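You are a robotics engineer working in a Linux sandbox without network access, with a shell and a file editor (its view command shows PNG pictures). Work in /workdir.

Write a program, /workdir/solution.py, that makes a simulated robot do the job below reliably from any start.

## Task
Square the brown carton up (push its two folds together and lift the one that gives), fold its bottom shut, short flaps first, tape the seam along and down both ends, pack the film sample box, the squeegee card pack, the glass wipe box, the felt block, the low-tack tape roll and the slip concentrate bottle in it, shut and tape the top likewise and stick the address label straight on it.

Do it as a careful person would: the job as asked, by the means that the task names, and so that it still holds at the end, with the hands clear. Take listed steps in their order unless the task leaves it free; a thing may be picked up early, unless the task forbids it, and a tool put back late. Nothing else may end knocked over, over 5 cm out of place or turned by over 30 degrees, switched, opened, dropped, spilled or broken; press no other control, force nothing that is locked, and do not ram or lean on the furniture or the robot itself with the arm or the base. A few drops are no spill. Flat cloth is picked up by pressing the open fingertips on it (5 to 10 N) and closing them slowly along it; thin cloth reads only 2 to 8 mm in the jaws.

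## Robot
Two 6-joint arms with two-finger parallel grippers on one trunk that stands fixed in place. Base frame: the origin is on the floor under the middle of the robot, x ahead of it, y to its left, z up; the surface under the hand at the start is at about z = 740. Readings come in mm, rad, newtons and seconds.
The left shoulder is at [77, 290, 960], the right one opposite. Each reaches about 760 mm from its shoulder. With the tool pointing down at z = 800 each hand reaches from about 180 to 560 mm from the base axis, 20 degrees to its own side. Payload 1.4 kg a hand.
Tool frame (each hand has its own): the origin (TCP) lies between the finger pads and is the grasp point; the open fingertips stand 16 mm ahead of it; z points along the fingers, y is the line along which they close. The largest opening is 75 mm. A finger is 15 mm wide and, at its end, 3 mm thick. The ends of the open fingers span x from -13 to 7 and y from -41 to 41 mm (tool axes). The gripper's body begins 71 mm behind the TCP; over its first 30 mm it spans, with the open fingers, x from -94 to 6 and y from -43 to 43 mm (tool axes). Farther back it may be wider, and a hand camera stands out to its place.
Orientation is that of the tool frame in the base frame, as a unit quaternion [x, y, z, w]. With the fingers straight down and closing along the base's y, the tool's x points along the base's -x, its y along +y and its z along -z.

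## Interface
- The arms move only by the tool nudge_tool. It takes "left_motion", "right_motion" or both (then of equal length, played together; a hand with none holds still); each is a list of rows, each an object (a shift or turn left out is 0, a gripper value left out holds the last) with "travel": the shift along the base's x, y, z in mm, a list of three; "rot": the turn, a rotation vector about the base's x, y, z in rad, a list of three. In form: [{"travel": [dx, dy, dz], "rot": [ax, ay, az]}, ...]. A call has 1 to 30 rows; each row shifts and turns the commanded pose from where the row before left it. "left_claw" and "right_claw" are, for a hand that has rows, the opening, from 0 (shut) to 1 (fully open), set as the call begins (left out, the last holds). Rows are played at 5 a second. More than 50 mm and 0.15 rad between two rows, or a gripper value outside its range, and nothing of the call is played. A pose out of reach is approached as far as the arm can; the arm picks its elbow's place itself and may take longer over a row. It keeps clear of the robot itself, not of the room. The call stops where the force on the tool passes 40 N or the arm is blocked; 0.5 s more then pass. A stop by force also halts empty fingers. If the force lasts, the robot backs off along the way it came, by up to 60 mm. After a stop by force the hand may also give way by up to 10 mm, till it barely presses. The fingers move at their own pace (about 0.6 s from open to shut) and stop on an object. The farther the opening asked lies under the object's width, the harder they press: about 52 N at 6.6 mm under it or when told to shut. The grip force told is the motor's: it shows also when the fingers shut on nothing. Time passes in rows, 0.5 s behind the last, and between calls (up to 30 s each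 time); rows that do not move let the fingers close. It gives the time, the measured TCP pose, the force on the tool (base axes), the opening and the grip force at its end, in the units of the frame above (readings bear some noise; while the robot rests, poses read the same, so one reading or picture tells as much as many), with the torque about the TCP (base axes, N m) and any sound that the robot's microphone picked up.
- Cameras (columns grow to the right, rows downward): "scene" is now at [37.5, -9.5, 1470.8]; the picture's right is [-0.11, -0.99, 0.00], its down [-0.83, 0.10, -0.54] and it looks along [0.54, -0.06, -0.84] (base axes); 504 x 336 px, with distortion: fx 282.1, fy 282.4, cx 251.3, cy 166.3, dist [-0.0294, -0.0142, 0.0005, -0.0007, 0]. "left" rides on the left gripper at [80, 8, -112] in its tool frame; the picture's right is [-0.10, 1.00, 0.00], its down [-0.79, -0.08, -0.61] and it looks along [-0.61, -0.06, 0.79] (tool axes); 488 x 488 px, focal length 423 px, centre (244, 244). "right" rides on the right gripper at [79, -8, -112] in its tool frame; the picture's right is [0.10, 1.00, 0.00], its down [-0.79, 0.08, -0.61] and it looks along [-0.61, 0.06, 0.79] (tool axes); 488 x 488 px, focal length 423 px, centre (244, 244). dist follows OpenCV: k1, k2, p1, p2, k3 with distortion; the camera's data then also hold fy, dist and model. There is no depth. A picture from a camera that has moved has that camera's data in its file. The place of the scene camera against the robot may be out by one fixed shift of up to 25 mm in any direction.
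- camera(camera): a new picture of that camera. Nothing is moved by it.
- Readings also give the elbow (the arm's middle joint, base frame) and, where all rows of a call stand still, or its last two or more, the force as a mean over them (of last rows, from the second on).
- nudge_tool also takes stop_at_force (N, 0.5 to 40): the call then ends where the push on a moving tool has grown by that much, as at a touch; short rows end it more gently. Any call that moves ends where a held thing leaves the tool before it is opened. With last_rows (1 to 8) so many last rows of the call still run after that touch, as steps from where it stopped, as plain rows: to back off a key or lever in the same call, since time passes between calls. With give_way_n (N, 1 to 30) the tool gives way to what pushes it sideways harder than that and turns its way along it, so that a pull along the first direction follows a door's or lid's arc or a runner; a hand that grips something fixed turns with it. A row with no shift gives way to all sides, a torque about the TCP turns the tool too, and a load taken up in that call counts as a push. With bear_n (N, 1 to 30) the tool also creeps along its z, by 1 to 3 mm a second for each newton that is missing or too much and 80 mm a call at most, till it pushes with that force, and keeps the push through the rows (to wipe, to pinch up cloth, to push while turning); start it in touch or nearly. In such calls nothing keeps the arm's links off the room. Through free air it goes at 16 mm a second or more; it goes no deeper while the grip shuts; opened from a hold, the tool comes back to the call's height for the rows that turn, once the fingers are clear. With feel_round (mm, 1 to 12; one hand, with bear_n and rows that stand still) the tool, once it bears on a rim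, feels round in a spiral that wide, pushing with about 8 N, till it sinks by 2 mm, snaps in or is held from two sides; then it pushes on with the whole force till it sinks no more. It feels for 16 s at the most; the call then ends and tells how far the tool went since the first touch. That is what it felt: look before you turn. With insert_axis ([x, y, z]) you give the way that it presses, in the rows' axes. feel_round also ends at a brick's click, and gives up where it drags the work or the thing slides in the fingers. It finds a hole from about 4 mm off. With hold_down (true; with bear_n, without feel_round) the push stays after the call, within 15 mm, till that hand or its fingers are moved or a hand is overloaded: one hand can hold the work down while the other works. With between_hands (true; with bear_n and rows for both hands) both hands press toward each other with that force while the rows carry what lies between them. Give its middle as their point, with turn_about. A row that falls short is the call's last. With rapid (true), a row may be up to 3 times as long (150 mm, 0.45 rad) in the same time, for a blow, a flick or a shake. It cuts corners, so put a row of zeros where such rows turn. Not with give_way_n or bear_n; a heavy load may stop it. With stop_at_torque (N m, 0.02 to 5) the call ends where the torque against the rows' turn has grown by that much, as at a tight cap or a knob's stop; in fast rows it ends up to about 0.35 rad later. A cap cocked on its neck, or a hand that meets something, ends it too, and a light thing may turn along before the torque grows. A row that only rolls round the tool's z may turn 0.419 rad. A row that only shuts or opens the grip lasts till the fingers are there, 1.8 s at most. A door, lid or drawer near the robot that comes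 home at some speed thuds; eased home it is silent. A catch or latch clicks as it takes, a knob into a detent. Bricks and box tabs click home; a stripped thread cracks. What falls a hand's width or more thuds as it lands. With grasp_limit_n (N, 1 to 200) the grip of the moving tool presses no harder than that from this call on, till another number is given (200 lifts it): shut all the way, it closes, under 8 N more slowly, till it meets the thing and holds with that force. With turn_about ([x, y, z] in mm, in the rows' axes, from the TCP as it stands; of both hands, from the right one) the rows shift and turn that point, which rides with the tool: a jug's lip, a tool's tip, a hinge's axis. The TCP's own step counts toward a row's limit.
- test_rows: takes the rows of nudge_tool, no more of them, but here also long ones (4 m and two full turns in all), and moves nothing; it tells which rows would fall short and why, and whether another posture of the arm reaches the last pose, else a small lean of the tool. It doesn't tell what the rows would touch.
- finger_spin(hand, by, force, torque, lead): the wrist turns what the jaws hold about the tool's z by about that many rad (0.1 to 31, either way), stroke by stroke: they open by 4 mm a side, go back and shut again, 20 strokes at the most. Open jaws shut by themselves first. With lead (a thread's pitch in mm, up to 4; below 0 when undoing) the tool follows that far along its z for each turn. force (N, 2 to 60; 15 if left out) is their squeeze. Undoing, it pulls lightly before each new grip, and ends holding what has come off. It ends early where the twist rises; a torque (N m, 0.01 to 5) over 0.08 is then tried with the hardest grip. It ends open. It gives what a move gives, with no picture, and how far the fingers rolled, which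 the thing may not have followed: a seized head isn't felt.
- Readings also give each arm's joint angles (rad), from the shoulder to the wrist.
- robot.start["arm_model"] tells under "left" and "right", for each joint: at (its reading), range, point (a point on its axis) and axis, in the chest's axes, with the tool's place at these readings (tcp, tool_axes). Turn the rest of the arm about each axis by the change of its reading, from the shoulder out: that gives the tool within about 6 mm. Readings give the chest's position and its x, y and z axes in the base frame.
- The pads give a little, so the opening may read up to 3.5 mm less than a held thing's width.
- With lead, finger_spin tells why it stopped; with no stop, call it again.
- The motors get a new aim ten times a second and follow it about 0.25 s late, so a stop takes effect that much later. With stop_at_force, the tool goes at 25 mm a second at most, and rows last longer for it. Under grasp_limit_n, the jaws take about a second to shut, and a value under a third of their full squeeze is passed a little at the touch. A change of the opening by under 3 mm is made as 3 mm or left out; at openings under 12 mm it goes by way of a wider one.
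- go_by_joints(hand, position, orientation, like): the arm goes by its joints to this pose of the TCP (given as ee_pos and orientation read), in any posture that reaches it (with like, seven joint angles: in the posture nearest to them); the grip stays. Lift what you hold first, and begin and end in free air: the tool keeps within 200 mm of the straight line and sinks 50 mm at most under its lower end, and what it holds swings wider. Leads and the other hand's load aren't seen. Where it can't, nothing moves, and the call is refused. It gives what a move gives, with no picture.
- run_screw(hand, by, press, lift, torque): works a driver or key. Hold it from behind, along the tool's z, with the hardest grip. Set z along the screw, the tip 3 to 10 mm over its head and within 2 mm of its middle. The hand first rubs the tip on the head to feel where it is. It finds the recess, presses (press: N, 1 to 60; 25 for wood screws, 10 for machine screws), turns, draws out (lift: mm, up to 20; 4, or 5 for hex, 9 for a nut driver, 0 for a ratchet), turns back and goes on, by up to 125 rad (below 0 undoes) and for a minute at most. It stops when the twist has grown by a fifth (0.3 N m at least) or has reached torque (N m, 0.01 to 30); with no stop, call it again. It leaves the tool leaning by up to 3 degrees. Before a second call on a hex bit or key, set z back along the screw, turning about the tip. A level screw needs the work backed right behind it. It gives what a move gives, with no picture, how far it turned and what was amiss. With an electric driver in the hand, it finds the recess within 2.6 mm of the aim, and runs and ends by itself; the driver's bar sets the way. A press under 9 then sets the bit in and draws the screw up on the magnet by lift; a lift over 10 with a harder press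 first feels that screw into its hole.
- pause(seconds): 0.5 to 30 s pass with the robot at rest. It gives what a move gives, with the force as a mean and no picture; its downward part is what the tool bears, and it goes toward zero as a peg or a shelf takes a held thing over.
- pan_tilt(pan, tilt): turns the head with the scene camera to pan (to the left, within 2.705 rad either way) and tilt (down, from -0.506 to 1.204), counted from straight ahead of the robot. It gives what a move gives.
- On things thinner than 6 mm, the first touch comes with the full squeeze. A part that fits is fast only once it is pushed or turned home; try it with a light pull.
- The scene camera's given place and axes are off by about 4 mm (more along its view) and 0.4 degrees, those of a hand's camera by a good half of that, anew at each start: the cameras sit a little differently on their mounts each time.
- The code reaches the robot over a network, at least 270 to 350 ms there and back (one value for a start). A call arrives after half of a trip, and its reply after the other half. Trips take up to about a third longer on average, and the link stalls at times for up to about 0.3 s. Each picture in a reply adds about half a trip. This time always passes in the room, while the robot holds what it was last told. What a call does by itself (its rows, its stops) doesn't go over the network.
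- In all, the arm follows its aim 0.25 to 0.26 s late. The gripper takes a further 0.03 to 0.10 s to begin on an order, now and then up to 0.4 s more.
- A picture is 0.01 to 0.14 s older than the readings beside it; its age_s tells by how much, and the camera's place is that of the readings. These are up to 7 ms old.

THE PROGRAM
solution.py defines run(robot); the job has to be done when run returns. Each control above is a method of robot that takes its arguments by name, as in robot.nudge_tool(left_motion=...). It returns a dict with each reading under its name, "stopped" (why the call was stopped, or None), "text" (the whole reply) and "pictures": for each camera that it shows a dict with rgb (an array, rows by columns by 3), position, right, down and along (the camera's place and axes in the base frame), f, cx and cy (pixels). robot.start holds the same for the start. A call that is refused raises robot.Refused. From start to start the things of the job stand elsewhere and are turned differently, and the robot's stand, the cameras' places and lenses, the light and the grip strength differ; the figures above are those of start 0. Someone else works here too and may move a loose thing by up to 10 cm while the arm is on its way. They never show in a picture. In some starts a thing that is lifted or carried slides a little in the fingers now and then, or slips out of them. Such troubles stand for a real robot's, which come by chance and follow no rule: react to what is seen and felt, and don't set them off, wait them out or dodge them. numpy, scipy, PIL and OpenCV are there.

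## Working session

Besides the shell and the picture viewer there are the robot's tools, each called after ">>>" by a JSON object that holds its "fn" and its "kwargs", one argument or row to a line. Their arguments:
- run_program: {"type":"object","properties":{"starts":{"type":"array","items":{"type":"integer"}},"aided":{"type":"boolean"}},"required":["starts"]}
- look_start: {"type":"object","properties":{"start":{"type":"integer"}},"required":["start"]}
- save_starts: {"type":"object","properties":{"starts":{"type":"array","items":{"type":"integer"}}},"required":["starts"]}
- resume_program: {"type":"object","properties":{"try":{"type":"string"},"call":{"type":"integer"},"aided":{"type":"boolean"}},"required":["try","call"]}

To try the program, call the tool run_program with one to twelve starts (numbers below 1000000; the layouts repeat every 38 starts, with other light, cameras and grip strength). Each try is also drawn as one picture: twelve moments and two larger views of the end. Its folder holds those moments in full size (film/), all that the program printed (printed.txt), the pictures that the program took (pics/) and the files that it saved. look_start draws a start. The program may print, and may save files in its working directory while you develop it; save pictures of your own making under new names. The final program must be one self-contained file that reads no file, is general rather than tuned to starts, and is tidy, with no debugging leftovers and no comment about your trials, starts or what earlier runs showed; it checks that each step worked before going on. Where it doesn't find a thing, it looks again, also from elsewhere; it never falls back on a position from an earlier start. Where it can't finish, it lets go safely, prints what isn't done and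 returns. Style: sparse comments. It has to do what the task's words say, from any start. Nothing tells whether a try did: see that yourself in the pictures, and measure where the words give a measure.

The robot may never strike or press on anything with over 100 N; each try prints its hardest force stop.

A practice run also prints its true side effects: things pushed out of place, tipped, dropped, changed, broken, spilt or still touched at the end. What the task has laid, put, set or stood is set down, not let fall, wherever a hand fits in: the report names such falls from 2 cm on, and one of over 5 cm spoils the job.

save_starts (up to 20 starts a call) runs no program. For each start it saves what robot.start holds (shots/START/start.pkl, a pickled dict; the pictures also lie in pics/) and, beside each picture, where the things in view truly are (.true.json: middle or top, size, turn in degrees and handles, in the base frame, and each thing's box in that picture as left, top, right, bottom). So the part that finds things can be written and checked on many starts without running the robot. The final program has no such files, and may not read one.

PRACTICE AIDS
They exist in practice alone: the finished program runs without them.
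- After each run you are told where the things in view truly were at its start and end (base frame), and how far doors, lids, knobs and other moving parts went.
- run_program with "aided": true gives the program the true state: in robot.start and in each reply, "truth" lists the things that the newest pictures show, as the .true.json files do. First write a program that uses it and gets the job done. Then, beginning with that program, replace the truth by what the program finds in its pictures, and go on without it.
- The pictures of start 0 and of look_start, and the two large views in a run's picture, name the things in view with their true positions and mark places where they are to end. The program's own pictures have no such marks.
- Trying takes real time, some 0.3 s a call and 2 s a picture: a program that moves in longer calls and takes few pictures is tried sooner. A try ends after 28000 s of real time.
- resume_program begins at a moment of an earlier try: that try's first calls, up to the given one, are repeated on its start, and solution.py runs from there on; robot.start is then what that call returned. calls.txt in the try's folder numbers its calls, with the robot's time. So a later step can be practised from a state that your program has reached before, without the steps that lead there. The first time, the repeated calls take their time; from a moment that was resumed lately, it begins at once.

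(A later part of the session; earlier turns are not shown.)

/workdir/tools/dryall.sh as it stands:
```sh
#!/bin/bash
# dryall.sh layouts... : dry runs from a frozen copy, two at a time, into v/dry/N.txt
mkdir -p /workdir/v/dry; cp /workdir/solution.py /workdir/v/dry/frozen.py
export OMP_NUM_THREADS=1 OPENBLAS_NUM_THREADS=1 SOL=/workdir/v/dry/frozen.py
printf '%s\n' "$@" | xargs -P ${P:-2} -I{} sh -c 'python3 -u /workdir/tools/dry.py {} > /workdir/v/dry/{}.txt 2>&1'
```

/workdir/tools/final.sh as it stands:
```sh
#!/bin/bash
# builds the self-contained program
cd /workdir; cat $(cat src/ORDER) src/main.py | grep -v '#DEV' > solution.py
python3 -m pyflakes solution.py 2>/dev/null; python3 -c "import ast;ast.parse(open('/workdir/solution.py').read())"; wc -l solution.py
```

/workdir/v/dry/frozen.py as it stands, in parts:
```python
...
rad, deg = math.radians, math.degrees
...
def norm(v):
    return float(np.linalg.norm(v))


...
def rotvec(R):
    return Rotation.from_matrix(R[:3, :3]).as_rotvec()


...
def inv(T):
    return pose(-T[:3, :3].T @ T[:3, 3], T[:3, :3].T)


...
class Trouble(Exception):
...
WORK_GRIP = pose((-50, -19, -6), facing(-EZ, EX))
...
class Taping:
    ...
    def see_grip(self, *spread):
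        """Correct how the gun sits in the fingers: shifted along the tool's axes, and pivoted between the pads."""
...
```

```bash
cd /workdir; export OMP_NUM_THREADS=1; tools/e <<'E'
sub('tape','''        self.see_grip(1.5, 0.5, 0.5, 0.1)
        b.arm['right'].contact''','''        self.see_grip(1.5, 0.5, 0.5, 0.1)
        if self.attempt < 3 and norm(rotvec(inv(WORK_GRIP) @ self.gun_grip)) > rad(4.5):
            raise Trouble('the tape gun has turned in the fingers')
        b.arm['right'].contact''')
sub('tape',"'hold the carton', -5)","'hold the carton', -10)")
E
P=2 tools/dryall.sh 34 9; tail -9 v/dry/34.txt; tail -3 v/dry/9.txt
```

```text
   choose move the carton [26.3]
   choose take the label [6.0, 30, 13]
   choose lay the label [17.8]
   choose look from close by [27.6, 10982, 0.7]
   choose press the label on [24.0, 'right', 180, 10]
   label at [ 0. 29.  0.] 0.0
CK address label 1103s cpu 53
CK clear the hands 1108s cpu 53
dry: 459 calls, 1108 s sim, 53.1 s cpu
CK address label 1055s cpu 49
CK clear the hands 1060s cpu 49
dry: 434 calls, 1060 s sim, 48.8 s cpu
```

```bash
cd /workdir; tools/final.sh; cp solution.py bak/final_ctx21b.py; cp -r src bak/src_ctx21b; grep -n "DEV\|open(\|pickle\|truth" solution.py | head; tail -12 solution.py
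```

```text
3146 solution.py
                    break
            if name not in self.done:
                    self.hands_off()
                    self.retire()
                break
        return [name for name, _ in self.steps() if name not in self.done]


def run(robot):
    left = Job(robot).work()
    print('Not done: ' + '; '.join(left) if left else 'The carton is packed, taped and labelled.')
```

>>> {"fn": "run_program", "kwargs": {
  "starts": [262,226,227,205,209,211,223,233,238,239],
  "aided": false
}}

```text
start 262: the program ran to its end; ended at 1977 s after 962 calls; force stops 0; side effects: none; picture: runs/106_start262/film.png
truly, at the start (base frame, mm): film sample box middle [630.0, 263.0, 758.0], turned -154.0 degrees; brown carton inside top [407.0, -54.0, 818.0], turned -95.0 degrees; squeegee card pack middle [525.0, 151.0, 749.0], turned 10.0 degrees; glass wipe box middle [701.0, 104.0, 754.0], turned -76.0 degrees; felt block middle [360.0, 239.0, 752.0], turned -78.0 degrees; low-tack tape roll middle [394.0, 121.0, 749.0], turned 160.0 degrees; slip concentrate bottle middle [612.0, 125.0, 775.0], turned -8.0 degrees; brown carton back bottom flap middle [350.0, -199.0, 751.0], turned to 0.0 degrees (shut 90.0, open 0.0); brown carton front bottom flap middle [363.0, -50.0, 742.0], turned to 0.0 degrees (shut 90.0, open 0.0); brown carton left bottom flap middle [370.0, -15.0, 748.0], turned to 0.0 degrees (shut 90.0, open 0.0); brown carton back wall middle [439.0, -207.0, 751.0], turned to 178.0 degrees (shut 90.0, open 0.0); brown carton left wall middle [455.0, -23.0, 748.0], turned to 2.0 degrees (shut 90.0, open 0.0); brown carton back top flap middle [527.0, -215.0, 751.0], turned to 0.0 degrees (shut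 90.0, open 0.0); brown carton front top flap middle [540.0, -65.0, 742.0], turned to 0.0 degrees (shut 90.0, open 0.0); brown carton left top flap middle [540.0, -30.0, 748.0], turned to 0.0 degrees (shut 90.0, open 0.0)
truly, at the end (base frame, mm): brown carton middle [440.0, -1.0, 792.0], turned -30.0 degrees; address label middle [395.0, -101.0, 845.0], turned -125.0 degrees; red tape gun middle [461.0, -506.0, 769.0], turned -14.0 degrees; brown carton back wall middle [367.0, -136.0, 792.0], turned to 91.6 degrees (shut 90.0, open 0.0); brown carton back top flap middle [386.0, -103.0, 843.0], turned to 90.0 degrees (shut 90.0, open 0.0)
truly, parts that move: brown carton back bottom flap turns from 90 (shut) to 0 (open) degrees: 0 at the start, -17.9 to 90.4 on the way, 90 at the end; brown carton front bottom flap turns from 90 (shut) to 0 (open) degrees: 0 at the start, -0.3 to 90.6 on the way, 90 at the end; brown carton left bottom flap turns from 90 (shut) to 0 (open) degrees: 0 at the start, 0 to 98.3 on the way, 89.7 at the end; brown carton back wall turns from 90 (shut) to 0 (open) degrees: 178 at the start, 45 to 178 on the way, 91.6 at the end; brown carton left wall turns from 90 (shut) to 0 (open) degrees: 2 at the start, 2 to 135 on the way, 88.4 at the end; brown carton back top flap turns from 90 (shut) to 0 (open) degrees: 0 at the start, 0 to 90.3 on the way, 90 at the end; brown carton front top flap turns from 90 (shut) to 0 (open) degrees: 0 at the start, -12.4 to 90.3 on the way, 90.2 at the end; brown carton left top flap turns from 90 (shut) to 0 (open) degrees: 0 at the start, -1.5 to 137.1 on the way, 89.9 at the end
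fold and tape the bottom: the tape gun has turned in the fingers
fold and tape the bottom: the tape gun has turned in the fingers
fold and tape the bottom: the tape gun has turned in the fingers
glass wipe box: found no way to reach the glass wipe box
The carton is packed, taped and labelled.

start 226: the program ran to its end; ended at 2147 s after 1061 calls; force stops 1, the hardest at 40 N; side effects: none; picture: runs/106_start226/film.png
truly, at the start (base frame, mm): brown carton middle [445.0, 85.0, 742.0], turned -90.0 degrees; film sample box middle [647.0, 355.0, 758.0], turned 48.0 degrees; brown carton inside top [400.0, 85.0, 818.0], turned -90.0 degrees; squeegee card pack middle [452.0, 498.0, 749.0], turned -167.0 degrees; glass wipe box middle [652.0, 49.0, 754.0], turned 52.0 degrees; felt block middle [634.0, 173.0, 752.0], turned 45.0 degrees; low-tack tape roll middle [338.0, 387.0, 749.0], turned 123.0 degrees; slip concentrate bottle middle [537.0, 343.0, 775.0], turned -60.0 degrees; brown carton back bottom flap middle [356.0, -65.0, 751.0], turned to 0.0 degrees (shut 90.0, open 0.0); brown carton front bottom flap middle [356.0, 85.0, 742.0], turned to 0.0 degrees (shut 90.0, open 0.0); brown carton left bottom flap middle [360.0, 120.0, 748.0], turned to 0.0 degrees (shut 90.0, open 0.0); brown carton back wall middle [445.0, -65.0, 751.0], turned to 178.0 degrees (shut 90.0, open 0.0); brown carton left wall middle [445.0, 120.0, 748.0], turned to 2.0 degrees (shut 90.0, open 0.0); brown carton back top flap middle [534.0, -65.0, 751.0], turned to 0.0 degrees (shut 90.0, open 0.0); brown carton left top flap middle [530.0, 120.0, 748.0], turned to 0.0 degrees (shut 90.0, open 0.0); brown carton front top flap middle [534.0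, 85.0, 742.0], turned to 0.0 degrees (shut 90.0, open 0.0)
truly, at the end (base frame, mm): address label middle [465.0, -287.0, 773.0], turned 127.0 degrees; red tape gun middle [470.0, -348.0, 769.0], turned 0.0 degrees
truly, parts that move: brown carton back bottom flap turns from 90 (shut) to 0 (open) degrees: 0 at the start, -16.2 to 90.3 on the way, 90 at the end; brown carton front bottom flap turns from 90 (shut) to 0 (open) degrees: 0 at the start, 0 to 90.6 on the way, 90 at the end; brown carton left bottom flap turns from 90 (shut) to 0 (open) degrees: 0 at the start, -0.7 to 100.5 on the way, 89.7 at the end; brown carton back wall turns from 90 (shut) to 0 (open) degrees: 178 at the start, 45 to 178 on the way, 92.6 at the end; brown carton left wall turns from 90 (shut) to 0 (open) degrees: 2 at the start, 2 to 135 on the way, 87.4 at the end; brown carton back top flap turns from 90 (shut) to 0 (open) degrees: 0 at the start, -0.5 to 90.3 on the way, 90 at the end; brown carton left top flap turns from 90 (shut) to 0 (open) degrees: 0 at the start, 0 to 121.4 on the way, 89.9 at the end; brown carton front top flap turns from 90 (shut) to 0 (open) degrees: 0 at the start, -14.6 to 90.3 on the way, 90.2 at the end
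address label: the label is nowhere to be seen
address label: the label is nowhere to be seen
address label: the label is nowhere to be seen
address label: found no way to label the carton
address label: found no way to label the carton
address label: found no way to label the carton
Not done: address label; clear the hands

start 227: the program ran to its end; ended at 1593 s after 772 calls; force stops 0; side effects: none; picture: runs/106_start227/film.png
truly, at the start (base frame, mm): film sample box middle [518.0, 99.0, 758.0], turned 15.0 degrees; brown carton inside top [398.0, -66.0, 818.0], turned -119.0 degrees; squeegee card pack middle [639.0, 230.0, 749.0], turned 61.0 degrees; glass wipe box middle [326.0, 260.0, 754.0], turned -162.0 degrees; felt block middle [286.0, 91.0, 752.0], turned 51.0 degrees; low-tack tape roll middle [448.0, 305.0, 749.0], turned 93.0 degrees; slip concentrate bottle middle [390.0, 120.0, 775.0], turned 106.0 degrees; brown carton back bottom flap middle [288.0, -176.0, 751.0], turned to 0.0 degrees (shut 90.0, open 0.0); brown carton back wall middle [366.0, -219.0, 751.0], turned to 178.0 degrees (shut 90.0, open 0.0); brown carton front bottom flap middle [360.0, -45.0, 742.0], turned to 0.0 degrees (shut 90.0, open 0.0); brown carton left bottom flap middle [380.0, -16.0, 748.0], turned to 0.0 degrees (shut 90.0, open 0.0); brown carton back top flap middle [444.0, -262.0, 751.0], turned to 0.0 degrees (shut 90.0, open 0.0); brown carton left wall middle [454.0, -57.0, 748.0], turned to 2.0 degrees (shut 90.0, open 0.0); brown carton front top flap middle [515.0, -130.0, 742.0], turned to 0.0 degrees (shut 90.0, open 0.0); brown carton left top flap middle [529.0, -97.0, 748.0], turned to 0.0 degrees (shut 90.0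, open 0.0); red tape gun middle [453.0, -483.0, 769.0], turned -25.0 degrees
truly, at the end (base frame, mm): address label middle [403.0, -100.0, 845.0], turned -132.0 degrees; red tape gun middle [454.0, -489.0, 769.0], turned -25.0 degrees; brown carton back wall middle [373.0, -141.0, 792.0], turned to 90.9 degrees (shut 90.0, open 0.0); brown carton back top flap middle [398.0, -112.0, 843.0], turned to 90.2 degrees (shut 90.0, open 0.0)
truly, parts that move: brown carton back bottom flap turns from 90 (shut) to 0 (open) degrees: 0 at the start, -17.6 to 90.3 on the way, 90.1 at the end; brown carton back wall turns from 90 (shut) to 0 (open) degrees: 178 at the start, 45 to 178 on the way, 90.9 at the end; brown carton front bottom flap turns from 90 (shut) to 0 (open) degrees: 0 at the start, -0.1 to 91.2 on the way, 90 at the end; brown carton left bottom flap turns from 90 (shut) to 0 (open) degrees: 0 at the start, -0.1 to 107.3 on the way, 89.8 at the end; brown carton back top flap turns from 90 (shut) to 0 (open) degrees: 0 at the start, 0 to 90.4 on the way, 90.2 at the end; brown carton left wall turns from 90 (shut) to 0 (open) degrees: 2 at the start, 2 to 135 on the way, 89.1 at the end; brown carton front top flap turns from 90 (shut) to 0 (open) degrees: 0 at the start, -14.9 to 90.3 on the way, 90.2 at the end; brown carton left top flap turns from 90 (shut) to 0 (open) degrees: 0 at the start, -1.2 to 101.4 on the way, 89.9 at the end
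The carton is packed, taped and labelled.

start 205: the program ran to its end; ended at 1495 s after 745 calls; force stops 0; side effects: none; picture: runs/106_start205/film.png
truly, at the start (base frame, mm): brown carton middle [445.0, 35.0, 742.0], turned -90.0 degrees; film sample box middle [599.0, 401.0, 758.0], turned -113.0 degrees; brown carton inside top [400.0, 35.0, 818.0], turned -90.0 degrees; squeegee card pack middle [481.0, 327.0, 749.0], turned 11.0 degrees; glass wipe box middle [629.0, 127.0, 754.0], turned 49.0 degrees; felt block middle [365.0, 252.0, 752.0], turned 155.0 degrees; low-tack tape roll middle [314.0, 398.0, 749.0], turned 112.0 degrees; slip concentrate bottle middle [697.0, 279.0, 775.0], turned -142.0 degrees; brown carton back bottom flap middle [356.0, -115.0, 751.0], turned to 0.0 degrees (shut 90.0, open 0.0); brown carton front bottom flap middle [356.0, 35.0, 742.0], turned to 0.0 degrees (shut 90.0, open 0.0); brown carton left bottom flap middle [360.0, 70.0, 748.0], turned to 0.0 degrees (shut 90.0, open 0.0); brown carton back wall middle [445.0, -115.0, 751.0], turned to 178.0 degrees (shut 90.0, open 0.0); brown carton left wall middle [445.0, 70.0, 748.0], turned to 2.0 degrees (shut 90.0, open 0.0); brown carton back top flap middle [534.0, -115.0, 751.0], turned to 0.0 degrees (shut 90.0, open 0.0); brown carton front top flap middle [534.0, 35.0, 742.0], turned to 0.0 degrees (shut 90.0, open 0.0); brown carton left top flap middle [530.0, 70.0, 748.0], turned to 0.0 degrees (shut 90.0, open 0.0)
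truly, at the end (base frame, mm): brown carton middle [479.0, -2.0, 792.0], turned -29.0 degrees; address label middle [421.0, -96.0, 845.0], turned -120.0 degrees; red tape gun middle [471.0, -397.0, 769.0], turned 1.0 degrees; brown carton back wall middle [409.0, -139.0, 792.0], turned to 91.8 degrees (shut 90.0, open 0.0)
truly, parts that move: brown carton back bottom flap turns from 90 (shut) to 0 (open) degrees: 0 at the start, -17.7 to 90.4 on the way, 90 at the end; brown carton front bottom flap turns from 90 (shut) to 0 (open) degrees: 0 at the start, -0.3 to 90.5 on the way, 90 at the end; brown carton left bottom flap turns from 90 (shut) to 0 (open) degrees: 0 at the start, -0.8 to 97.5 on the way, 89.7 at the end; brown carton back wall turns from 90 (shut) to 0 (open) degrees: 178 at the start, 45 to 178 on the way, 91.8 at the end; brown carton left wall turns from 90 (shut) to 0 (open) degrees: 2 at the start, 2 to 135 on the way, 88.2 at the end; brown carton back top flap turns from 90 (shut) to 0 (open) degrees: 0 at the start, -0.7 to 90.4 on the way, 90.1 at the end; brown carton front top flap turns from 90 (shut) to 0 (open) degrees: 0 at the start, -16.2 to 90.3 on the way, 90.2 at the end; brown carton left top flap turns from 90 (shut) to 0 (open) degrees: 0 at the start, -0.1 to 121.8 on the way, 89.9 at the end
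The carton is packed, taped and labelled.

start 209: the program ran to its end; ended at 1432 s after 691 calls; force stops 0; side effects: none; picture: runs/106_start209/film.png
truly, at the start (base frame, mm): brown carton middle [423.0, 88.0, 742.0], turned -80.0 degrees; film sample box middle [585.0, 459.0, 758.0], turned 104.0 degrees; brown carton inside top [379.0, 80.0, 818.0], turned -80.0 degrees; squeegee card pack middle [579.0, 298.0, 749.0], turned -76.0 degrees; glass wipe box middle [488.0, 331.0, 754.0], turned 7.0 degrees; felt block middle [430.0, 251.0, 752.0], turned -161.0 degrees; low-tack tape roll middle [392.0, 468.0, 749.0], turned 13.0 degrees; slip concentrate bottle middle [383.0, 324.0, 775.0], turned 80.0 degrees; brown carton back bottom flap middle [361.0, -76.0, 751.0], turned to 0.0 degrees (shut 90.0, open 0.0); brown carton front bottom flap middle [335.0, 72.0, 742.0], turned to 0.0 degrees (shut 90.0, open 0.0); brown carton left bottom flap middle [333.0, 107.0, 748.0], turned to 0.0 degrees (shut 90.0, open 0.0); brown carton back wall middle [449.0, -60.0, 751.0], turned to 178.0 degrees (shut 90.0, open 0.0); brown carton left wall middle [416.0, 122.0, 748.0], turned to 2.0 degrees (shut 90.0, open 0.0); brown carton left top flap middle [500.0, 137.0, 748.0], turned to 0.0 degrees (shut 90.0, open 0.0); brown carton back top flap middle [536.0, -44.0, 751.0], turned to 0.0 degrees (shut 90.0, open 0.0); brown carton front top flap middle [510.0, 103.0, 742.0], turned to 0.0 degrees (shut 90.0, open 0.0)
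truly, at the end (base frame, mm): address label middle [408.0, -102.0, 845.0], turned -130.0 degrees; red tape gun middle [453.0, -338.0, 769.0], turned -7.0 degrees; brown carton back wall middle [373.0, -138.0, 792.0], turned to 91.2 degrees (shut 90.0, open 0.0); brown carton back top flap middle [397.0, -109.0, 843.0], turned to 90.2 degrees (shut 90.0, open 0.0)
truly, parts that move: brown carton back bottom flap turns from 90 (shut) to 0 (open) degrees: 0 at the start, -16.9 to 90.3 on the way, 90 at the end; brown carton front bottom flap turns from 90 (shut) to 0 (open) degrees: 0 at the start, 0 to 91.1 on the way, 90 at the end; brown carton left bottom flap turns from 90 (shut) to 0 (open) degrees: 0 at the start, -1.4 to 109.8 on the way, 89.7 at the end; brown carton back wall turns from 90 (shut) to 0 (open) degrees: 178 at the start, 45 to 178 on the way, 91.2 at the end; brown carton left wall turns from 90 (shut) to 0 (open) degrees: 2 at the start, 2 to 135 on the way, 88.8 at the end; brown carton left top flap turns from 90 (shut) to 0 (open) degrees: 0 at the start, -0.7 to 122.2 on the way, 89.9 at the end; brown carton back top flap turns from 90 (shut) to 0 (open) degrees: 0 at the start, 0 to 90.3 on the way, 90.2 at the end; brown carton front top flap turns from 90 (shut) to 0 (open) degrees: 0 at the start, -14.5 to 90.3 on the way, 90.2 at the end
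The carton is packed, taped and labelled.

start 211: the program ran to its end; ended at 1848 s after 892 calls; force stops 1, the hardest at 40 N; side effects: none; picture: runs/106_start211/film.png
truly, at the start (base frame, mm): film sample box middle [598.0, 140.0, 758.0], turned -120.0 degrees; brown carton inside top [490.0, -111.0, 818.0], turned -168.0 degrees; squeegee card pack middle [452.0, 136.0, 749.0], turned -89.0 degrees; glass wipe box middle [261.0, 34.0, 754.0], turned 126.0 degrees; felt block middle [456.0, 44.0, 752.0], turned -171.0 degrees; low-tack tape roll middle [261.0, 155.0, 749.0], turned 1.0 degrees; slip concentrate bottle middle [419.0, 270.0, 775.0], turned -59.0 degrees; address label middle [580.0, -385.0, 815.0], turned -90.0 degrees; brown carton back bottom flap middle [334.0, -99.0, 751.0], turned to 0.0 degrees (shut 90.0, open 0.0); brown carton back wall middle [353.0, -186.0, 751.0], turned to 178.0 degrees (shut 90.0, open 0.0); brown carton right bottom flap middle [300.0, -111.0, 744.0], turned to -0.0 degrees (shut 90.0, open 0.0); brown carton back top flap middle [372.0, -273.0, 751.0], turned to 0.0 degrees (shut 90.0, open 0.0); brown carton front bottom flap middle [480.0, -67.0, 742.0], turned to 0.0 degrees (shut 90.0, open 0.0); brown carton left bottom flap middle [515.0, -64.0, 748.0], turned to 0.0 degrees (shut 90.0, open 0.0); brown carton left wall middle [533.0, -147.0, 748.0], turned to 2.0 degrees (shut 90.0, open 0.0); brown carton front top flap middle [518.0, -241.0, 742.0], turned to 0.0 degrees (shut 90.0, open 0.0)
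truly, at the end (base frame, mm): brown carton middle [462.0, -19.0, 792.0], turned -39.0 degrees; address label middle [393.0, -104.0, 845.0], turned -129.0 degrees; red tape gun middle [417.0, -496.0, 769.0], turned 1.0 degrees; brown carton back wall middle [366.0, -139.0, 792.0], turned to 90.4 degrees (shut 90.0, open 0.0); brown carton back top flap middle [390.0, -110.0, 843.0], turned to 90.1 degrees (shut 90.0, open 0.0)
truly, parts that move: brown carton back bottom flap turns from 90 (shut) to 0 (open) degrees: 0 at the start, -13 to 90.4 on the way, 90.1 at the end; brown carton back wall turns from 90 (shut) to 0 (open) degrees: 178 at the start, 45 to 178 on the way, 90.4 at the end; brown carton right bottom flap turns from 90 (shut) to 0 (open) degrees: -0 at the start, -0.1 to 160.9 on the way, 89.7 at the end; brown carton back top flap turns from 90 (shut) to 0 (open) degrees: 0 at the start, -0.3 to 90.3 on the way, 90.1 at the end; brown carton front bottom flap turns from 90 (shut) to 0 (open) degrees: 0 at the start, -0.2 to 90.8 on the way, 90 at the end; brown carton left bottom flap turns from 90 (shut) to 0 (open) degrees: 0 at the start, 0 to 98.3 on the way, 89.7 at the end; brown carton left wall turns from 90 (shut) to 0 (open) degrees: 2 at the start, 2 to 135 on the way, 89.6 at the end; brown carton front top flap turns from 90 (shut) to 0 (open) degrees: 0 at the start, -15.2 to 90.3 on the way, 90.2 at the end
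film sample box: an arm was stopped on its way: stopped in row 15 (left hand): the arm was blocked; the commanded pose is now the measured one
The carton is packed, taped and labelled.

start 223: the program ran to its end; ended at 1558 s after 738 calls; force stops 0; side effects: none; picture: runs/106_start223/film.png
truly, at the start (base frame, mm): brown carton middle [409.0, 53.0, 742.0], turned -7.0 degrees; film sample box middle [601.0, 225.0, 758.0], turned 12.0 degrees; brown carton inside top [403.0, 9.0, 818.0], turned -7.0 degrees; squeegee card pack middle [500.0, 352.0, 749.0], turned -73.0 degrees; glass wipe box middle [348.0, 262.0, 754.0], turned -102.0 degrees; felt block middle [325.0, 382.0, 752.0], turned 98.0 degrees; low-tack tape roll middle [623.0, 368.0, 749.0], turned -46.0 degrees; slip concentrate bottle middle [418.0, 342.0, 775.0], turned 56.0 degrees; brown carton left bottom flap middle [364.0, -27.0, 748.0], turned to 0.0 degrees (shut 90.0, open 0.0); brown carton left top flap middle [384.0, 141.0, 748.0], turned to 0.0 degrees (shut 90.0, open 0.0); brown carton front bottom flap middle [398.0, -35.0, 742.0], turned to 0.0 degrees (shut 90.0, open 0.0); brown carton left wall middle [374.0, 57.0, 748.0], turned to 2.0 degrees (shut 90.0, open 0.0); brown carton front top flap middle [420.0, 141.0, 742.0], turned to 0.0 degrees (shut 90.0, open 0.0); brown carton back bottom flap middle [547.0, -53.0, 751.0], turned to 0.0 degrees (shut 90.0, open 0.0); brown carton back top flap middle [568.0, 123.0, 751.0], turned to 0.0 degrees (shut 90.0, open 0.0); brown carton back wall middle [558.0, 35.0, 751.0], turned to 178.0 degrees (shut 90.0, open 0.0)
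truly, at the end (base frame, mm): address label middle [390.0, -109.0, 845.0], turned -128.0 degrees; red tape gun middle [451.0, -282.0, 769.0], turned -20.0 degrees; brown carton back wall middle [367.0, -150.0, 792.0], turned to 90.2 degrees (shut 90.0, open 0.0); brown carton back top flap middle [391.0, -120.0, 843.0], turned to 90.2 degrees (shut 90.0, open 0.0)
truly, parts that move: brown carton left bottom flap turns from 90 (shut) to 0 (open) degrees: 0 at the start, -2.5 to 100.4 on the way, 89.7 at the end; brown carton left top flap turns from 90 (shut) to 0 (open) degrees: 0 at the start, -0.2 to 96.4 on the way, 89.9 at the end; brown carton front bottom flap turns from 90 (shut) to 0 (open) degrees: 0 at the start, 0 to 90.7 on the way, 89.9 at the end; brown carton left wall turns from 90 (shut) to 0 (open) degrees: 2 at the start, 2 to 135 on the way, 89.8 at the end; brown carton front top flap turns from 90 (shut) to 0 (open) degrees: 0 at the start, -14.9 to 90.3 on the way, 90.2 at the end; brown carton back bottom flap turns from 90 (shut) to 0 (open) degrees: 0 at the start, -17.3 to 90.3 on the way, 90 at the end; brown carton back top flap turns from 90 (shut) to 0 (open) degrees: 0 at the start, -0.2 to 90.4 on the way, 90.2 at the end; brown carton back wall turns from 90 (shut) to 0 (open) degrees: 178 at the start, 45 to 178 on the way, 90.2 at the end
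film sample box: a thing slipped out of the left hand
The carton is packed, taped and labelled.

start 233: the program ran to its end; ended at 681 s after 306 calls; force stops 0; side effects: kit carton is still touched; picture: runs/106_start233/film.png
truly, at the start (base frame, mm): brown carton middle [345.0, -65.0, 742.0], turned -90.0 degrees; film sample box middle [461.0, 288.0, 758.0], turned -123.0 degrees; brown carton inside top [300.0, -65.0, 818.0], turned -90.0 degrees; squeegee card pack middle [600.0, 233.0, 749.0], turned 119.0 degrees; glass wipe box middle [242.0, 185.0, 754.0], turned -163.0 degrees; felt block middle [354.0, 253.0, 752.0], turned 131.0 degrees; low-tack tape roll middle [409.0, 97.0, 749.0], turned 161.0 degrees; slip concentrate bottle middle [243.0, 292.0, 775.0], turned -102.0 degrees; address label middle [530.0, -385.0, 815.0], turned -90.0 degrees; brown carton left wall middle [345.0, -30.0, 748.0], turned to 2.0 degrees (shut 90.0, open 0.0); brown carton left bottom flap middle [260.0, -30.0, 748.0], turned to 0.0 degrees (shut 90.0, open 0.0); brown carton front bottom flap middle [256.0, -65.0, 742.0], turned to 0.0 degrees (shut 90.0, open 0.0); brown carton back wall middle [345.0, -215.0, 751.0], turned to 178.0 degrees (shut 90.0, open 0.0); brown carton left top flap middle [430.0, -30.0, 748.0], turned to 0.0 degrees (shut 90.0, open 0.0); brown carton front top flap middle [434.0, -65.0, 742.0], turned to 0.0 degrees (shut 90.0, open 0.0); brown carton back bottom flap middle [256.0, -215.0, 751.0], turned to 0.0 degrees (shut 90.0, open 0.0)
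truly, at the end (base frame, mm): brown carton middle [200.0, -391.0, 839.0], turned -77.0 degrees; film sample box middle [461.0, 288.0, 758.0], turned -123.0 degrees; brown carton inside top [231.0, -384.0, 922.0], turned -77.0 degrees; squeegee card pack middle [600.0, 233.0, 749.0], turned 119.0 degrees; glass wipe box middle [338.0, 394.0, 754.0], turned -162.0 degrees; felt block middle [354.0, 253.0, 752.0], turned 131.0 degrees; low-tack tape roll middle [660.0, 446.0, 749.0], turned -154.0 degrees; slip concentrate bottle middle [243.0, 292.0, 775.0], turned -102.0 degrees; address label middle [530.0, -385.0, 815.0], turned -90.0 degrees; brown carton right bottom flap middle [246.0, -453.0, 920.0], turned to 94.4 degrees (shut 90.0, open 0.0); brown carton front bottom flap middle [168.0, -399.0, 917.0], turned to 37.3 degrees (shut 90.0, open 0.0); brown carton back bottom flap middle [265.0, -370.0, 1007.0], turned to -6.8 degrees (shut 90.0, open 0.0); brown carton right wall middle [283.0, -484.0, 887.0], turned to 92.4 degrees (shut 90.0, open 0.0); brown carton back wall middle [316.0, -358.0, 934.0], turned to 87.6 degrees (shut 90.0, open 0.0); brown carton left bottom flap middle [211.0, -310.0, 928.0], turned to 82.4 degrees (shut 90.0, open 0.0); brown carton right top flap middle [334.0, -471.0, 820.0], turned to 1.4 degrees (shut 90.0, open 0.0)
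truly, parts that move: brown carton left wall turns from 90 (shut) to 0 (open) degrees: 2 at the start, 2 to 135 on the way, 92.4 at the end; brown carton left bottom flap turns from 90 (shut) to 0 (open) degrees: 0 at the start, -0.7 to 110.3 on the way, 82.4 at the end; brown carton front bottom flap turns from 90 (shut) to 0 (open) degrees: 0 at the start, -0.1 to 91 on the way, 37.3 at the end; brown carton back wall turns from 90 (shut) to 0 (open) degrees: 178 at the start, 45 to 178 on the way, 87.6 at the end; brown carton left top flap turns from 90 (shut) to 0 (open) degrees: 0 at the start, 0 to 1.2 on the way, 1.1 at the end; brown carton front top flap turns from 90 (shut) to 0 (open) degrees: 0 at the start, -1.5 to 2.3 on the way, 1.5 at the end; brown carton back bottom flap turns from 90 (shut) to 0 (open) degrees: 0 at the start, -17.3 to 0 on the way, -6.8 at the end; brown carton back top flap turns from 90 (shut) to 0 (open) degrees: 0 at the start, -0.4 to 3.8 on the way, -0.4 at the end
fold and tape the bottom: an arm was stopped on its way: the push gave way
fold and tape the bottom: lost sight of the carton
fold and tape the bottom: lost sight of the carton
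fold and tape the bottom: lost sight of the carton
fold and tape the bottom: lost sight of the carton
fold and tape the bottom: lost sight of the carton
Not done: fold and tape the bottom; turn it over; glass wipe box; low-tack tape roll; squeegee card pack; film sample box; felt block; slip concentrate bottle; move it to be taped; fold and tape the top; put the tape gun back; address label; clear the hands

start 238: the program ran to its end; ended at 1498 s after 719 calls; force stops 0; side effects: none; picture: runs/106_start238/film.png
truly, at the start (base frame, mm): brown carton middle [433.0, 1.0, 742.0], turned -74.0 degrees; film sample box middle [600.0, 257.0, 758.0], turned -63.0 degrees; brown carton inside top [390.0, -11.0, 818.0], turned -74.0 degrees; squeegee card pack middle [448.0, 430.0, 749.0], turned -24.0 degrees; glass wipe box middle [390.0, 210.0, 754.0], turned -166.0 degrees; felt block middle [297.0, 166.0, 752.0], turned 86.0 degrees; low-tack tape roll middle [490.0, 285.0, 749.0], turned 111.0 degrees; slip concentrate bottle middle [629.0, 112.0, 775.0], turned 172.0 degrees; address label middle [560.0, -321.0, 815.0], turned -99.0 degrees; brown carton front bottom flap middle [348.0, -23.0, 742.0], turned to 0.0 degrees (shut 90.0, open 0.0); brown carton left bottom flap middle [342.0, 12.0, 748.0], turned to 0.0 degrees (shut 90.0, open 0.0); brown carton back bottom flap middle [388.0, -167.0, 751.0], turned to 0.0 degrees (shut 90.0, open 0.0); brown carton left wall middle [424.0, 35.0, 748.0], turned to 2.0 degrees (shut 90.0, open 0.0); brown carton back wall middle [474.0, -143.0, 751.0], turned to 178.0 degrees (shut 90.0, open 0.0); brown carton left top flap middle [506.0, 58.0, 748.0], turned to 0.0 degrees (shut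 90.0, open 0.0); brown carton front top flap middle [519.0, 26.0, 742.0], turned to 0.0 degrees (shut 90.0, open 0.0)
truly, at the end (base frame, mm): brown carton middle [479.0, -16.0, 792.0], turned -40.0 degrees; address label middle [405.0, -97.0, 845.0], turned -130.0 degrees; red tape gun middle [448.0, -483.0, 769.0], turned 0.0 degrees; brown carton back wall middle [381.0, -135.0, 792.0], turned to 90.8 degrees (shut 90.0, open 0.0); brown carton back top flap middle [406.0, -105.0, 843.0], turned to 90.2 degrees (shut 90.0, open 0.0)
truly, parts that move: brown carton front bottom flap turns from 90 (shut) to 0 (open) degrees: 0 at the start, -0.1 to 91 on the way, 90 at the end; brown carton left bottom flap turns from 90 (shut) to 0 (open) degrees: 0 at the start, -1.3 to 109.2 on the way, 89.7 at the end; brown carton back bottom flap turns from 90 (shut) to 0 (open) degrees: 0 at the start, -15.7 to 90.3 on the way, 90 at the end; brown carton left wall turns from 90 (shut) to 0 (open) degrees: 2 at the start, 2 to 135 on the way, 89.2 at the end; brown carton back wall turns from 90 (shut) to 0 (open) degrees: 178 at the start, 45 to 178 on the way, 90.8 at the end; brown carton left top flap turns from 90 (shut) to 0 (open) degrees: 0 at the start, -0.9 to 121.6 on the way, 89.9 at the end; brown carton front top flap turns from 90 (shut) to 0 (open) degrees: 0 at the start, -14.5 to 90.3 on the way, 90.2 at the end; brown carton back top flap turns from 90 (shut) to 0 (open) degrees: 0 at the start, 0 to 90.3 on the way, 90.2 at the end
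The carton is packed, taped and labelled.

start 239: the program ran to its end; ended at 2705 s after 1295 calls; force stops 7, the hardest at 40 N; side effects: none; picture: runs/106_start239/film.png
truly, at the start (base frame, mm): brown carton middle [411.0, -42.0, 742.0], turned -83.0 degrees; film sample box middle [509.0, 253.0, 758.0], turned -175.0 degrees; brown carton inside top [366.0, -47.0, 818.0], turned -83.0 degrees; squeegee card pack middle [288.0, 200.0, 749.0], turned 98.0 degrees; glass wipe box middle [468.0, 378.0, 754.0], turned -30.0 degrees; felt block middle [410.0, 144.0, 752.0], turned -54.0 degrees; low-tack tape roll middle [366.0, 309.0, 749.0], turned 70.0 degrees; slip concentrate bottle middle [607.0, -12.0, 775.0], turned 176.0 degrees; address label middle [611.0, -419.0, 815.0], turned -88.0 degrees; brown carton back bottom flap middle [340.0, -201.0, 751.0], turned to 0.0 degrees (shut 90.0, open 0.0); brown carton front bottom flap middle [322.0, -53.0, 742.0], turned to 0.0 degrees (shut 90.0, open 0.0); brown carton left bottom flap middle [322.0, -17.0, 748.0], turned to 0.0 degrees (shut 90.0, open 0.0); brown carton back wall middle [428.0, -191.0, 751.0], turned to 178.0 degrees (shut 90.0, open 0.0); brown carton left wall middle [407.0, -8.0, 748.0], turned to 2.0 degrees (shut 90.0, open 0.0); brown carton back top flap middle [516.0, -181.0, 751.0], turned to 0.0 degrees (shut 90.0, open 0.0); brown carton front top flap middle [499.0, -32.0, 742.0], turned to 0.0 degrees (shut 90.0, open 0.0)
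truly, at the end (base frame, mm): brown carton middle [459.0, -27.0, 792.0], turned -37.0 degrees; address label middle [677.0, -403.0, 815.0], turned -113.0 degrees; red tape gun middle [412.0, -487.0, 769.0], turned 6.0 degrees; brown carton back wall middle [369.0, -152.0, 792.0], turned to 91.5 degrees (shut 90.0, open 0.0); brown carton back top flap middle [392.0, -121.0, 843.0], turned to 90.0 degrees (shut 90.0, open 0.0)
truly, parts that move: brown carton back bottom flap turns from 90 (shut) to 0 (open) degrees: 0 at the start, -17.5 to 90.4 on the way, 90.1 at the end; brown carton front bottom flap turns from 90 (shut) to 0 (open) degrees: 0 at the start, 0 to 90.7 on the way, 90 at the end; brown carton left bottom flap turns from 90 (shut) to 0 (open) degrees: 0 at the start, -1.3 to 97.7 on the way, 89.7 at the end; brown carton back wall turns from 90 (shut) to 0 (open) degrees: 178 at the start, 45 to 178 on the way, 91.5 at the end; brown carton left wall turns from 90 (shut) to 0 (open) degrees: 2 at the start, 2 to 135 on the way, 88.5 at the end; brown carton back top flap turns from 90 (shut) to 0 (open) degrees: 0 at the start, 0 to 90.4 on the way, 90 at the end; brown carton front top flap turns from 90 (shut) to 0 (open) degrees: 0 at the start, -14.7 to 90.3 on the way, 90.3 at the end; brown carton left top flap turns from 90 (shut) to 0 (open) degrees: 0 at the start, 0 to 109.8 on the way, 90 at the end
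fold and tape the bottom: the tape gun has turned in the fingers
fold and tape the bottom: the tape gun has turned in the fingers
fold and tape the bottom: a thing slipped out of the right hand
squeegee card pack: a thing slipped out of the left hand
film sample box: a thing slipped out of the left hand
film sample box: a thing slipped out of the left hand
fold and tape the top: the tape gun has turned in the fingers
address label: the label is not on the carton
address label: the label is not on the carton
address label: the label is not on the carton
address label: the label is not on the carton
address label: the label is not on the carton
address label: the label is not on the carton
Not done: address label; clear the hands
```

View /workdir/runs/106_start239/film.png

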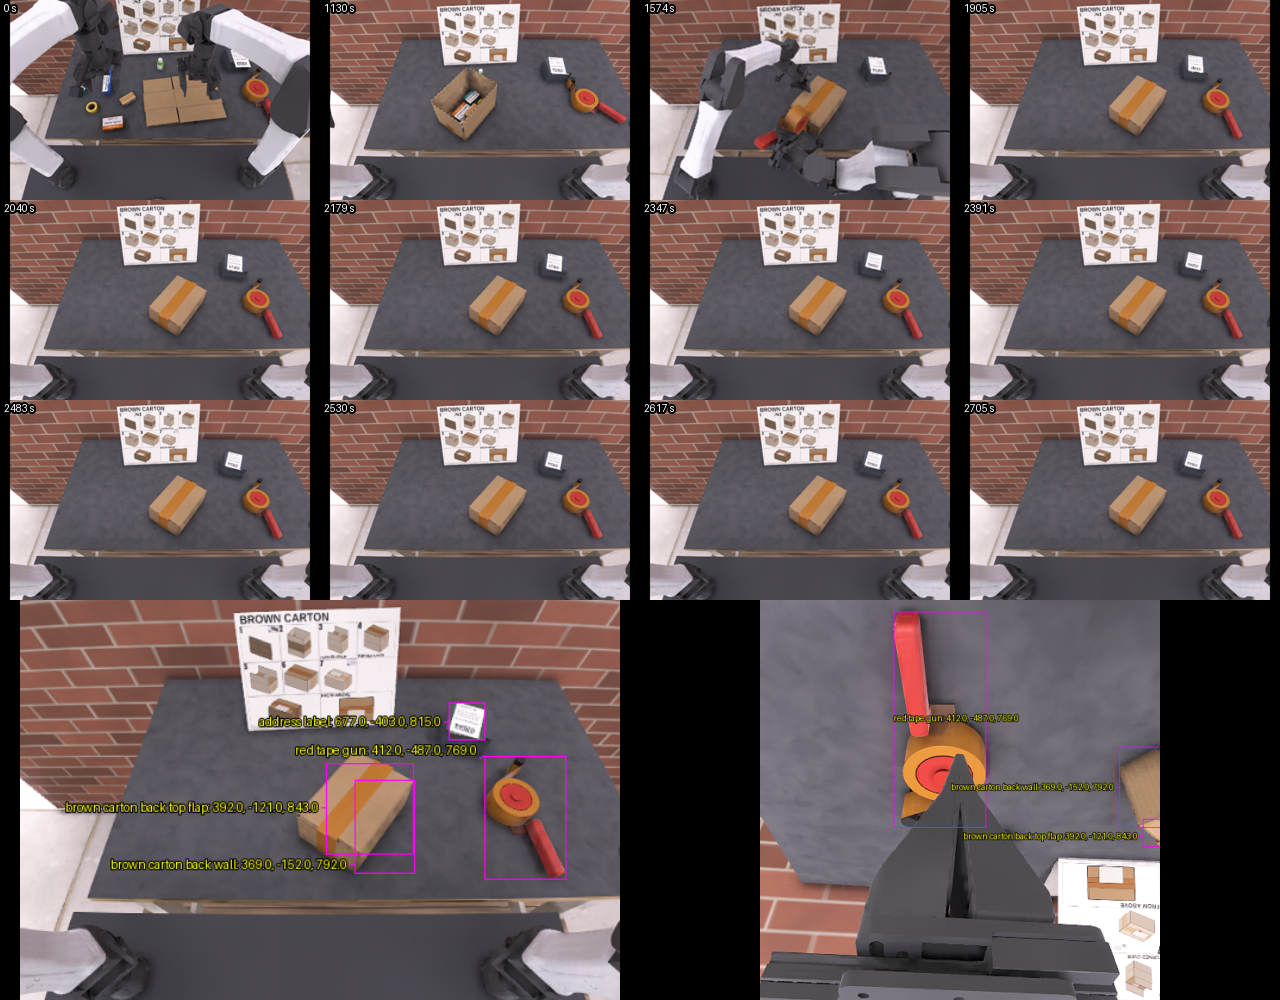

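View /workdir/runs/106_start226/film.png

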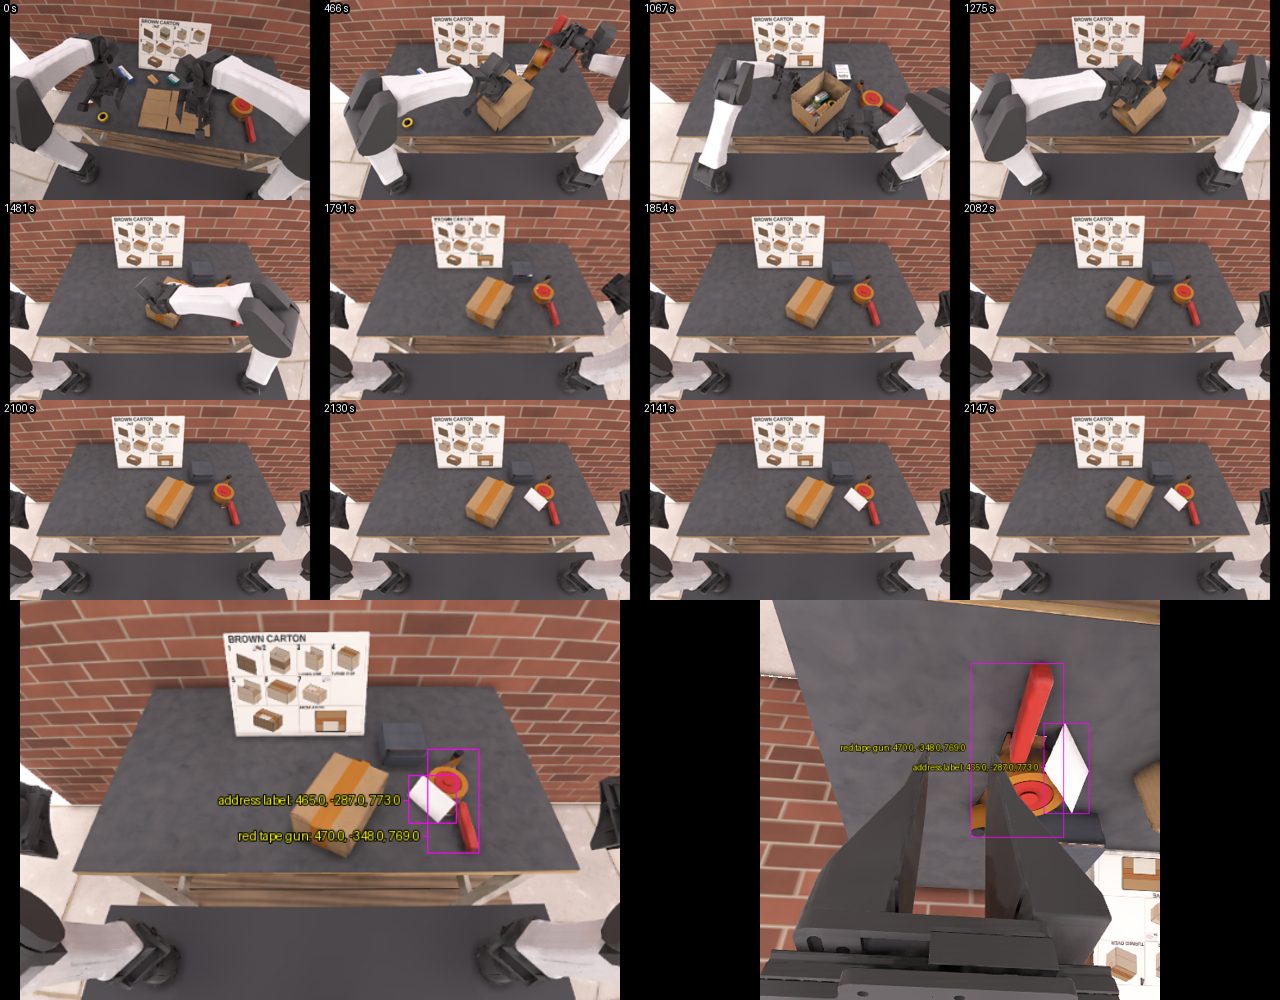

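View /workdir/runs/106_start233/film.png

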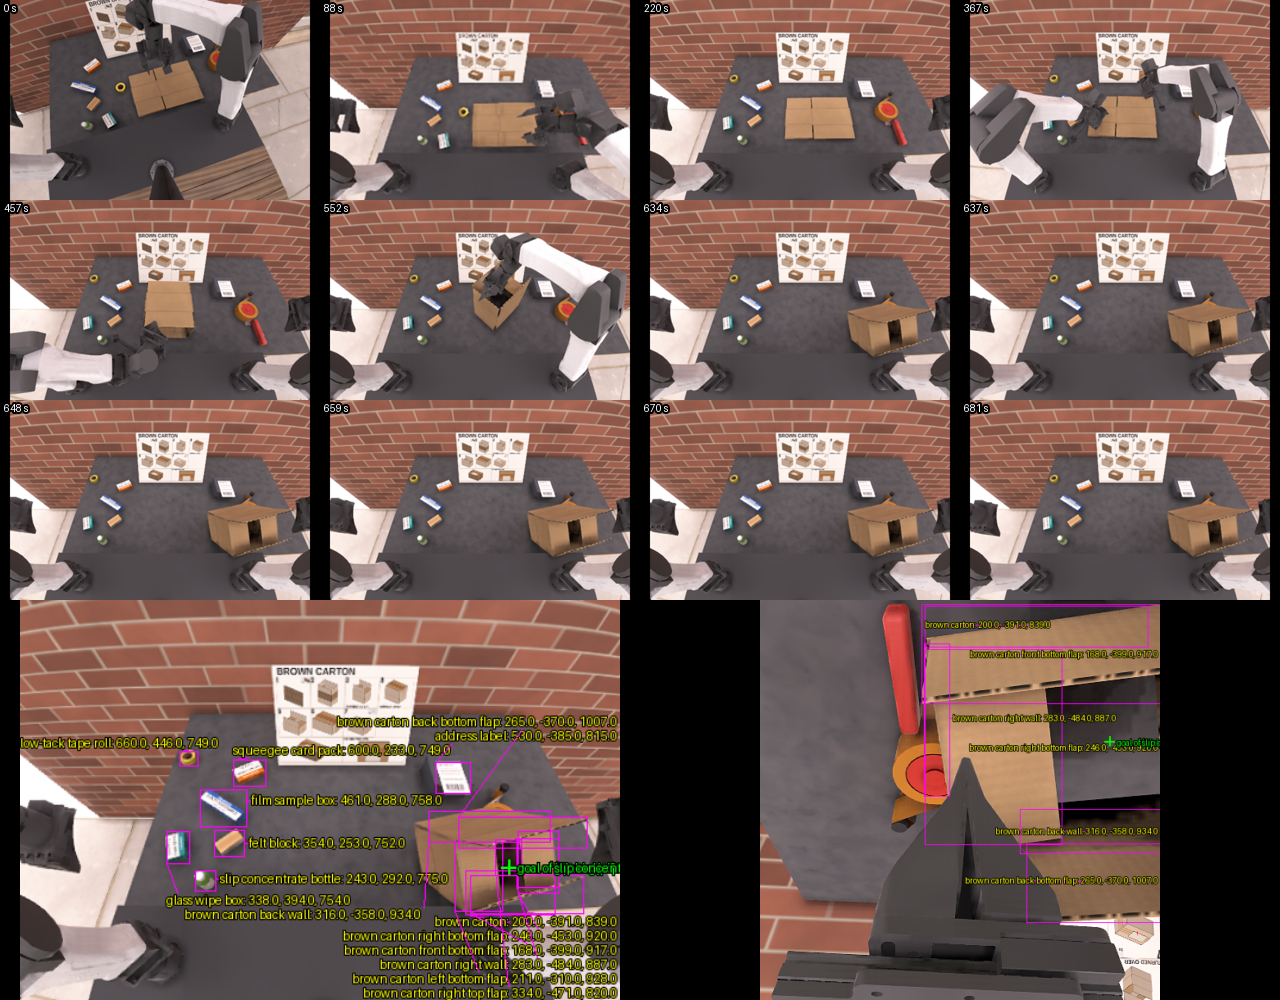

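```bash
cd /workdir; for s in 226 233 239; do ls runs/106_start$s; ls runs/106_start$s/pics | wc -l; cat runs/106_start$s/printed.txt | cut -c1-200; grep -v "nudge_tool$\|camera$" runs/106_start$s/calls.txt | cut -c1-220 | tail -12; done; ls runs/106_start239/pics | tail -70 | grep png | tr '\n' ' '
```

```text
calls.txt
film
film.png
pics
printed.txt
solution.py
422
address label: the label is nowhere to be seen
address label: the label is nowhere to be seen
address label: the label is nowhere to be seen
address label: found no way to label the carton
address label: found no way to label the carton
address label: found no way to label the carton
Not done: address label; clear the hands
1 1.3 s pan_tilt
119 262.5 s pause
131 300.6 s pause
143 328.9 s pause
170 399.9 s pause
557 1091.2 s pause
569 1129.6 s pause
582 1159.1 s pause
618 1238.6 s pause
calls.txt
film
film.png
pics
printed.txt
solution.py
176
fold and tape the bottom: an arm was stopped on its way: the push gave way
fold and tape the bottom: lost sight of the carton
fold and tape the bottom: lost sight of the carton
fold and tape the bottom: lost sight of the carton
fold and tape the bottom: lost sight of the carton
fold and tape the bottom: lost sight of the carton
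Not done: fold and tape the bottom; turn it over; glass wipe box; low-tack tape roll; squeegee card pack; film sample box; felt block; slip concentrate bottle; move it to be taped; fold and tape the t
1 1.4 s pan_tilt
218 501.6 s pause
228 538.0 s pause
242 569.1 s pause
calls.txt
film
film.png
pics
printed.txt
solution.py
528
fold and tape the bottom: the tape gun has turned in the fingers
fold and tape the bottom: the tape gun has turned in the fingers
fold and tape the bottom: a thing slipped out of the right hand
squeegee card pack: a thing slipped out of the left hand
film sample box: a thing slipped out of the left hand
film sample box: a thing slipped out of the left hand
fold and tape the top: the tape gun has turned in the fingers
address label: the label is not on the carton
address label: the label is not on the carton
address label: the label is not on the carton
address label: the label is not on the carton
address label: the label is not on the carton
address label: the label is not on the carton
Not done: address label; clear the hands
1 1.2 s pan_tilt
135 282.4 s pause
145 318.9 s pause
159 350.1 s pause
191 428.9 s pause
619 1255.5 s pause
629 1291.7 s pause
643 1322.2 s pause
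676 1401.5 s pause
852_left.png 855_scene.png 856_scene.png 861_right.png 873_left.png 875_scene.png 876_scene.png 878_right.png 889_left.png 891_scene.png 892_scene.png 897_right.png 910_left.png 915_scene.png 916_scene.png 917_scene.png 918_scene.png 922_right.png 935_left.png 938_scene.png 939_scene.png 944_right.png 952_left.png 955_scene.png 956_scene.png 959_right.png 971_left.png 974_scene.png 975_scene.png 979_right.png 990_left.png 996_scene.png 997_scene.png 998_scene.png 999_scene.png 
```

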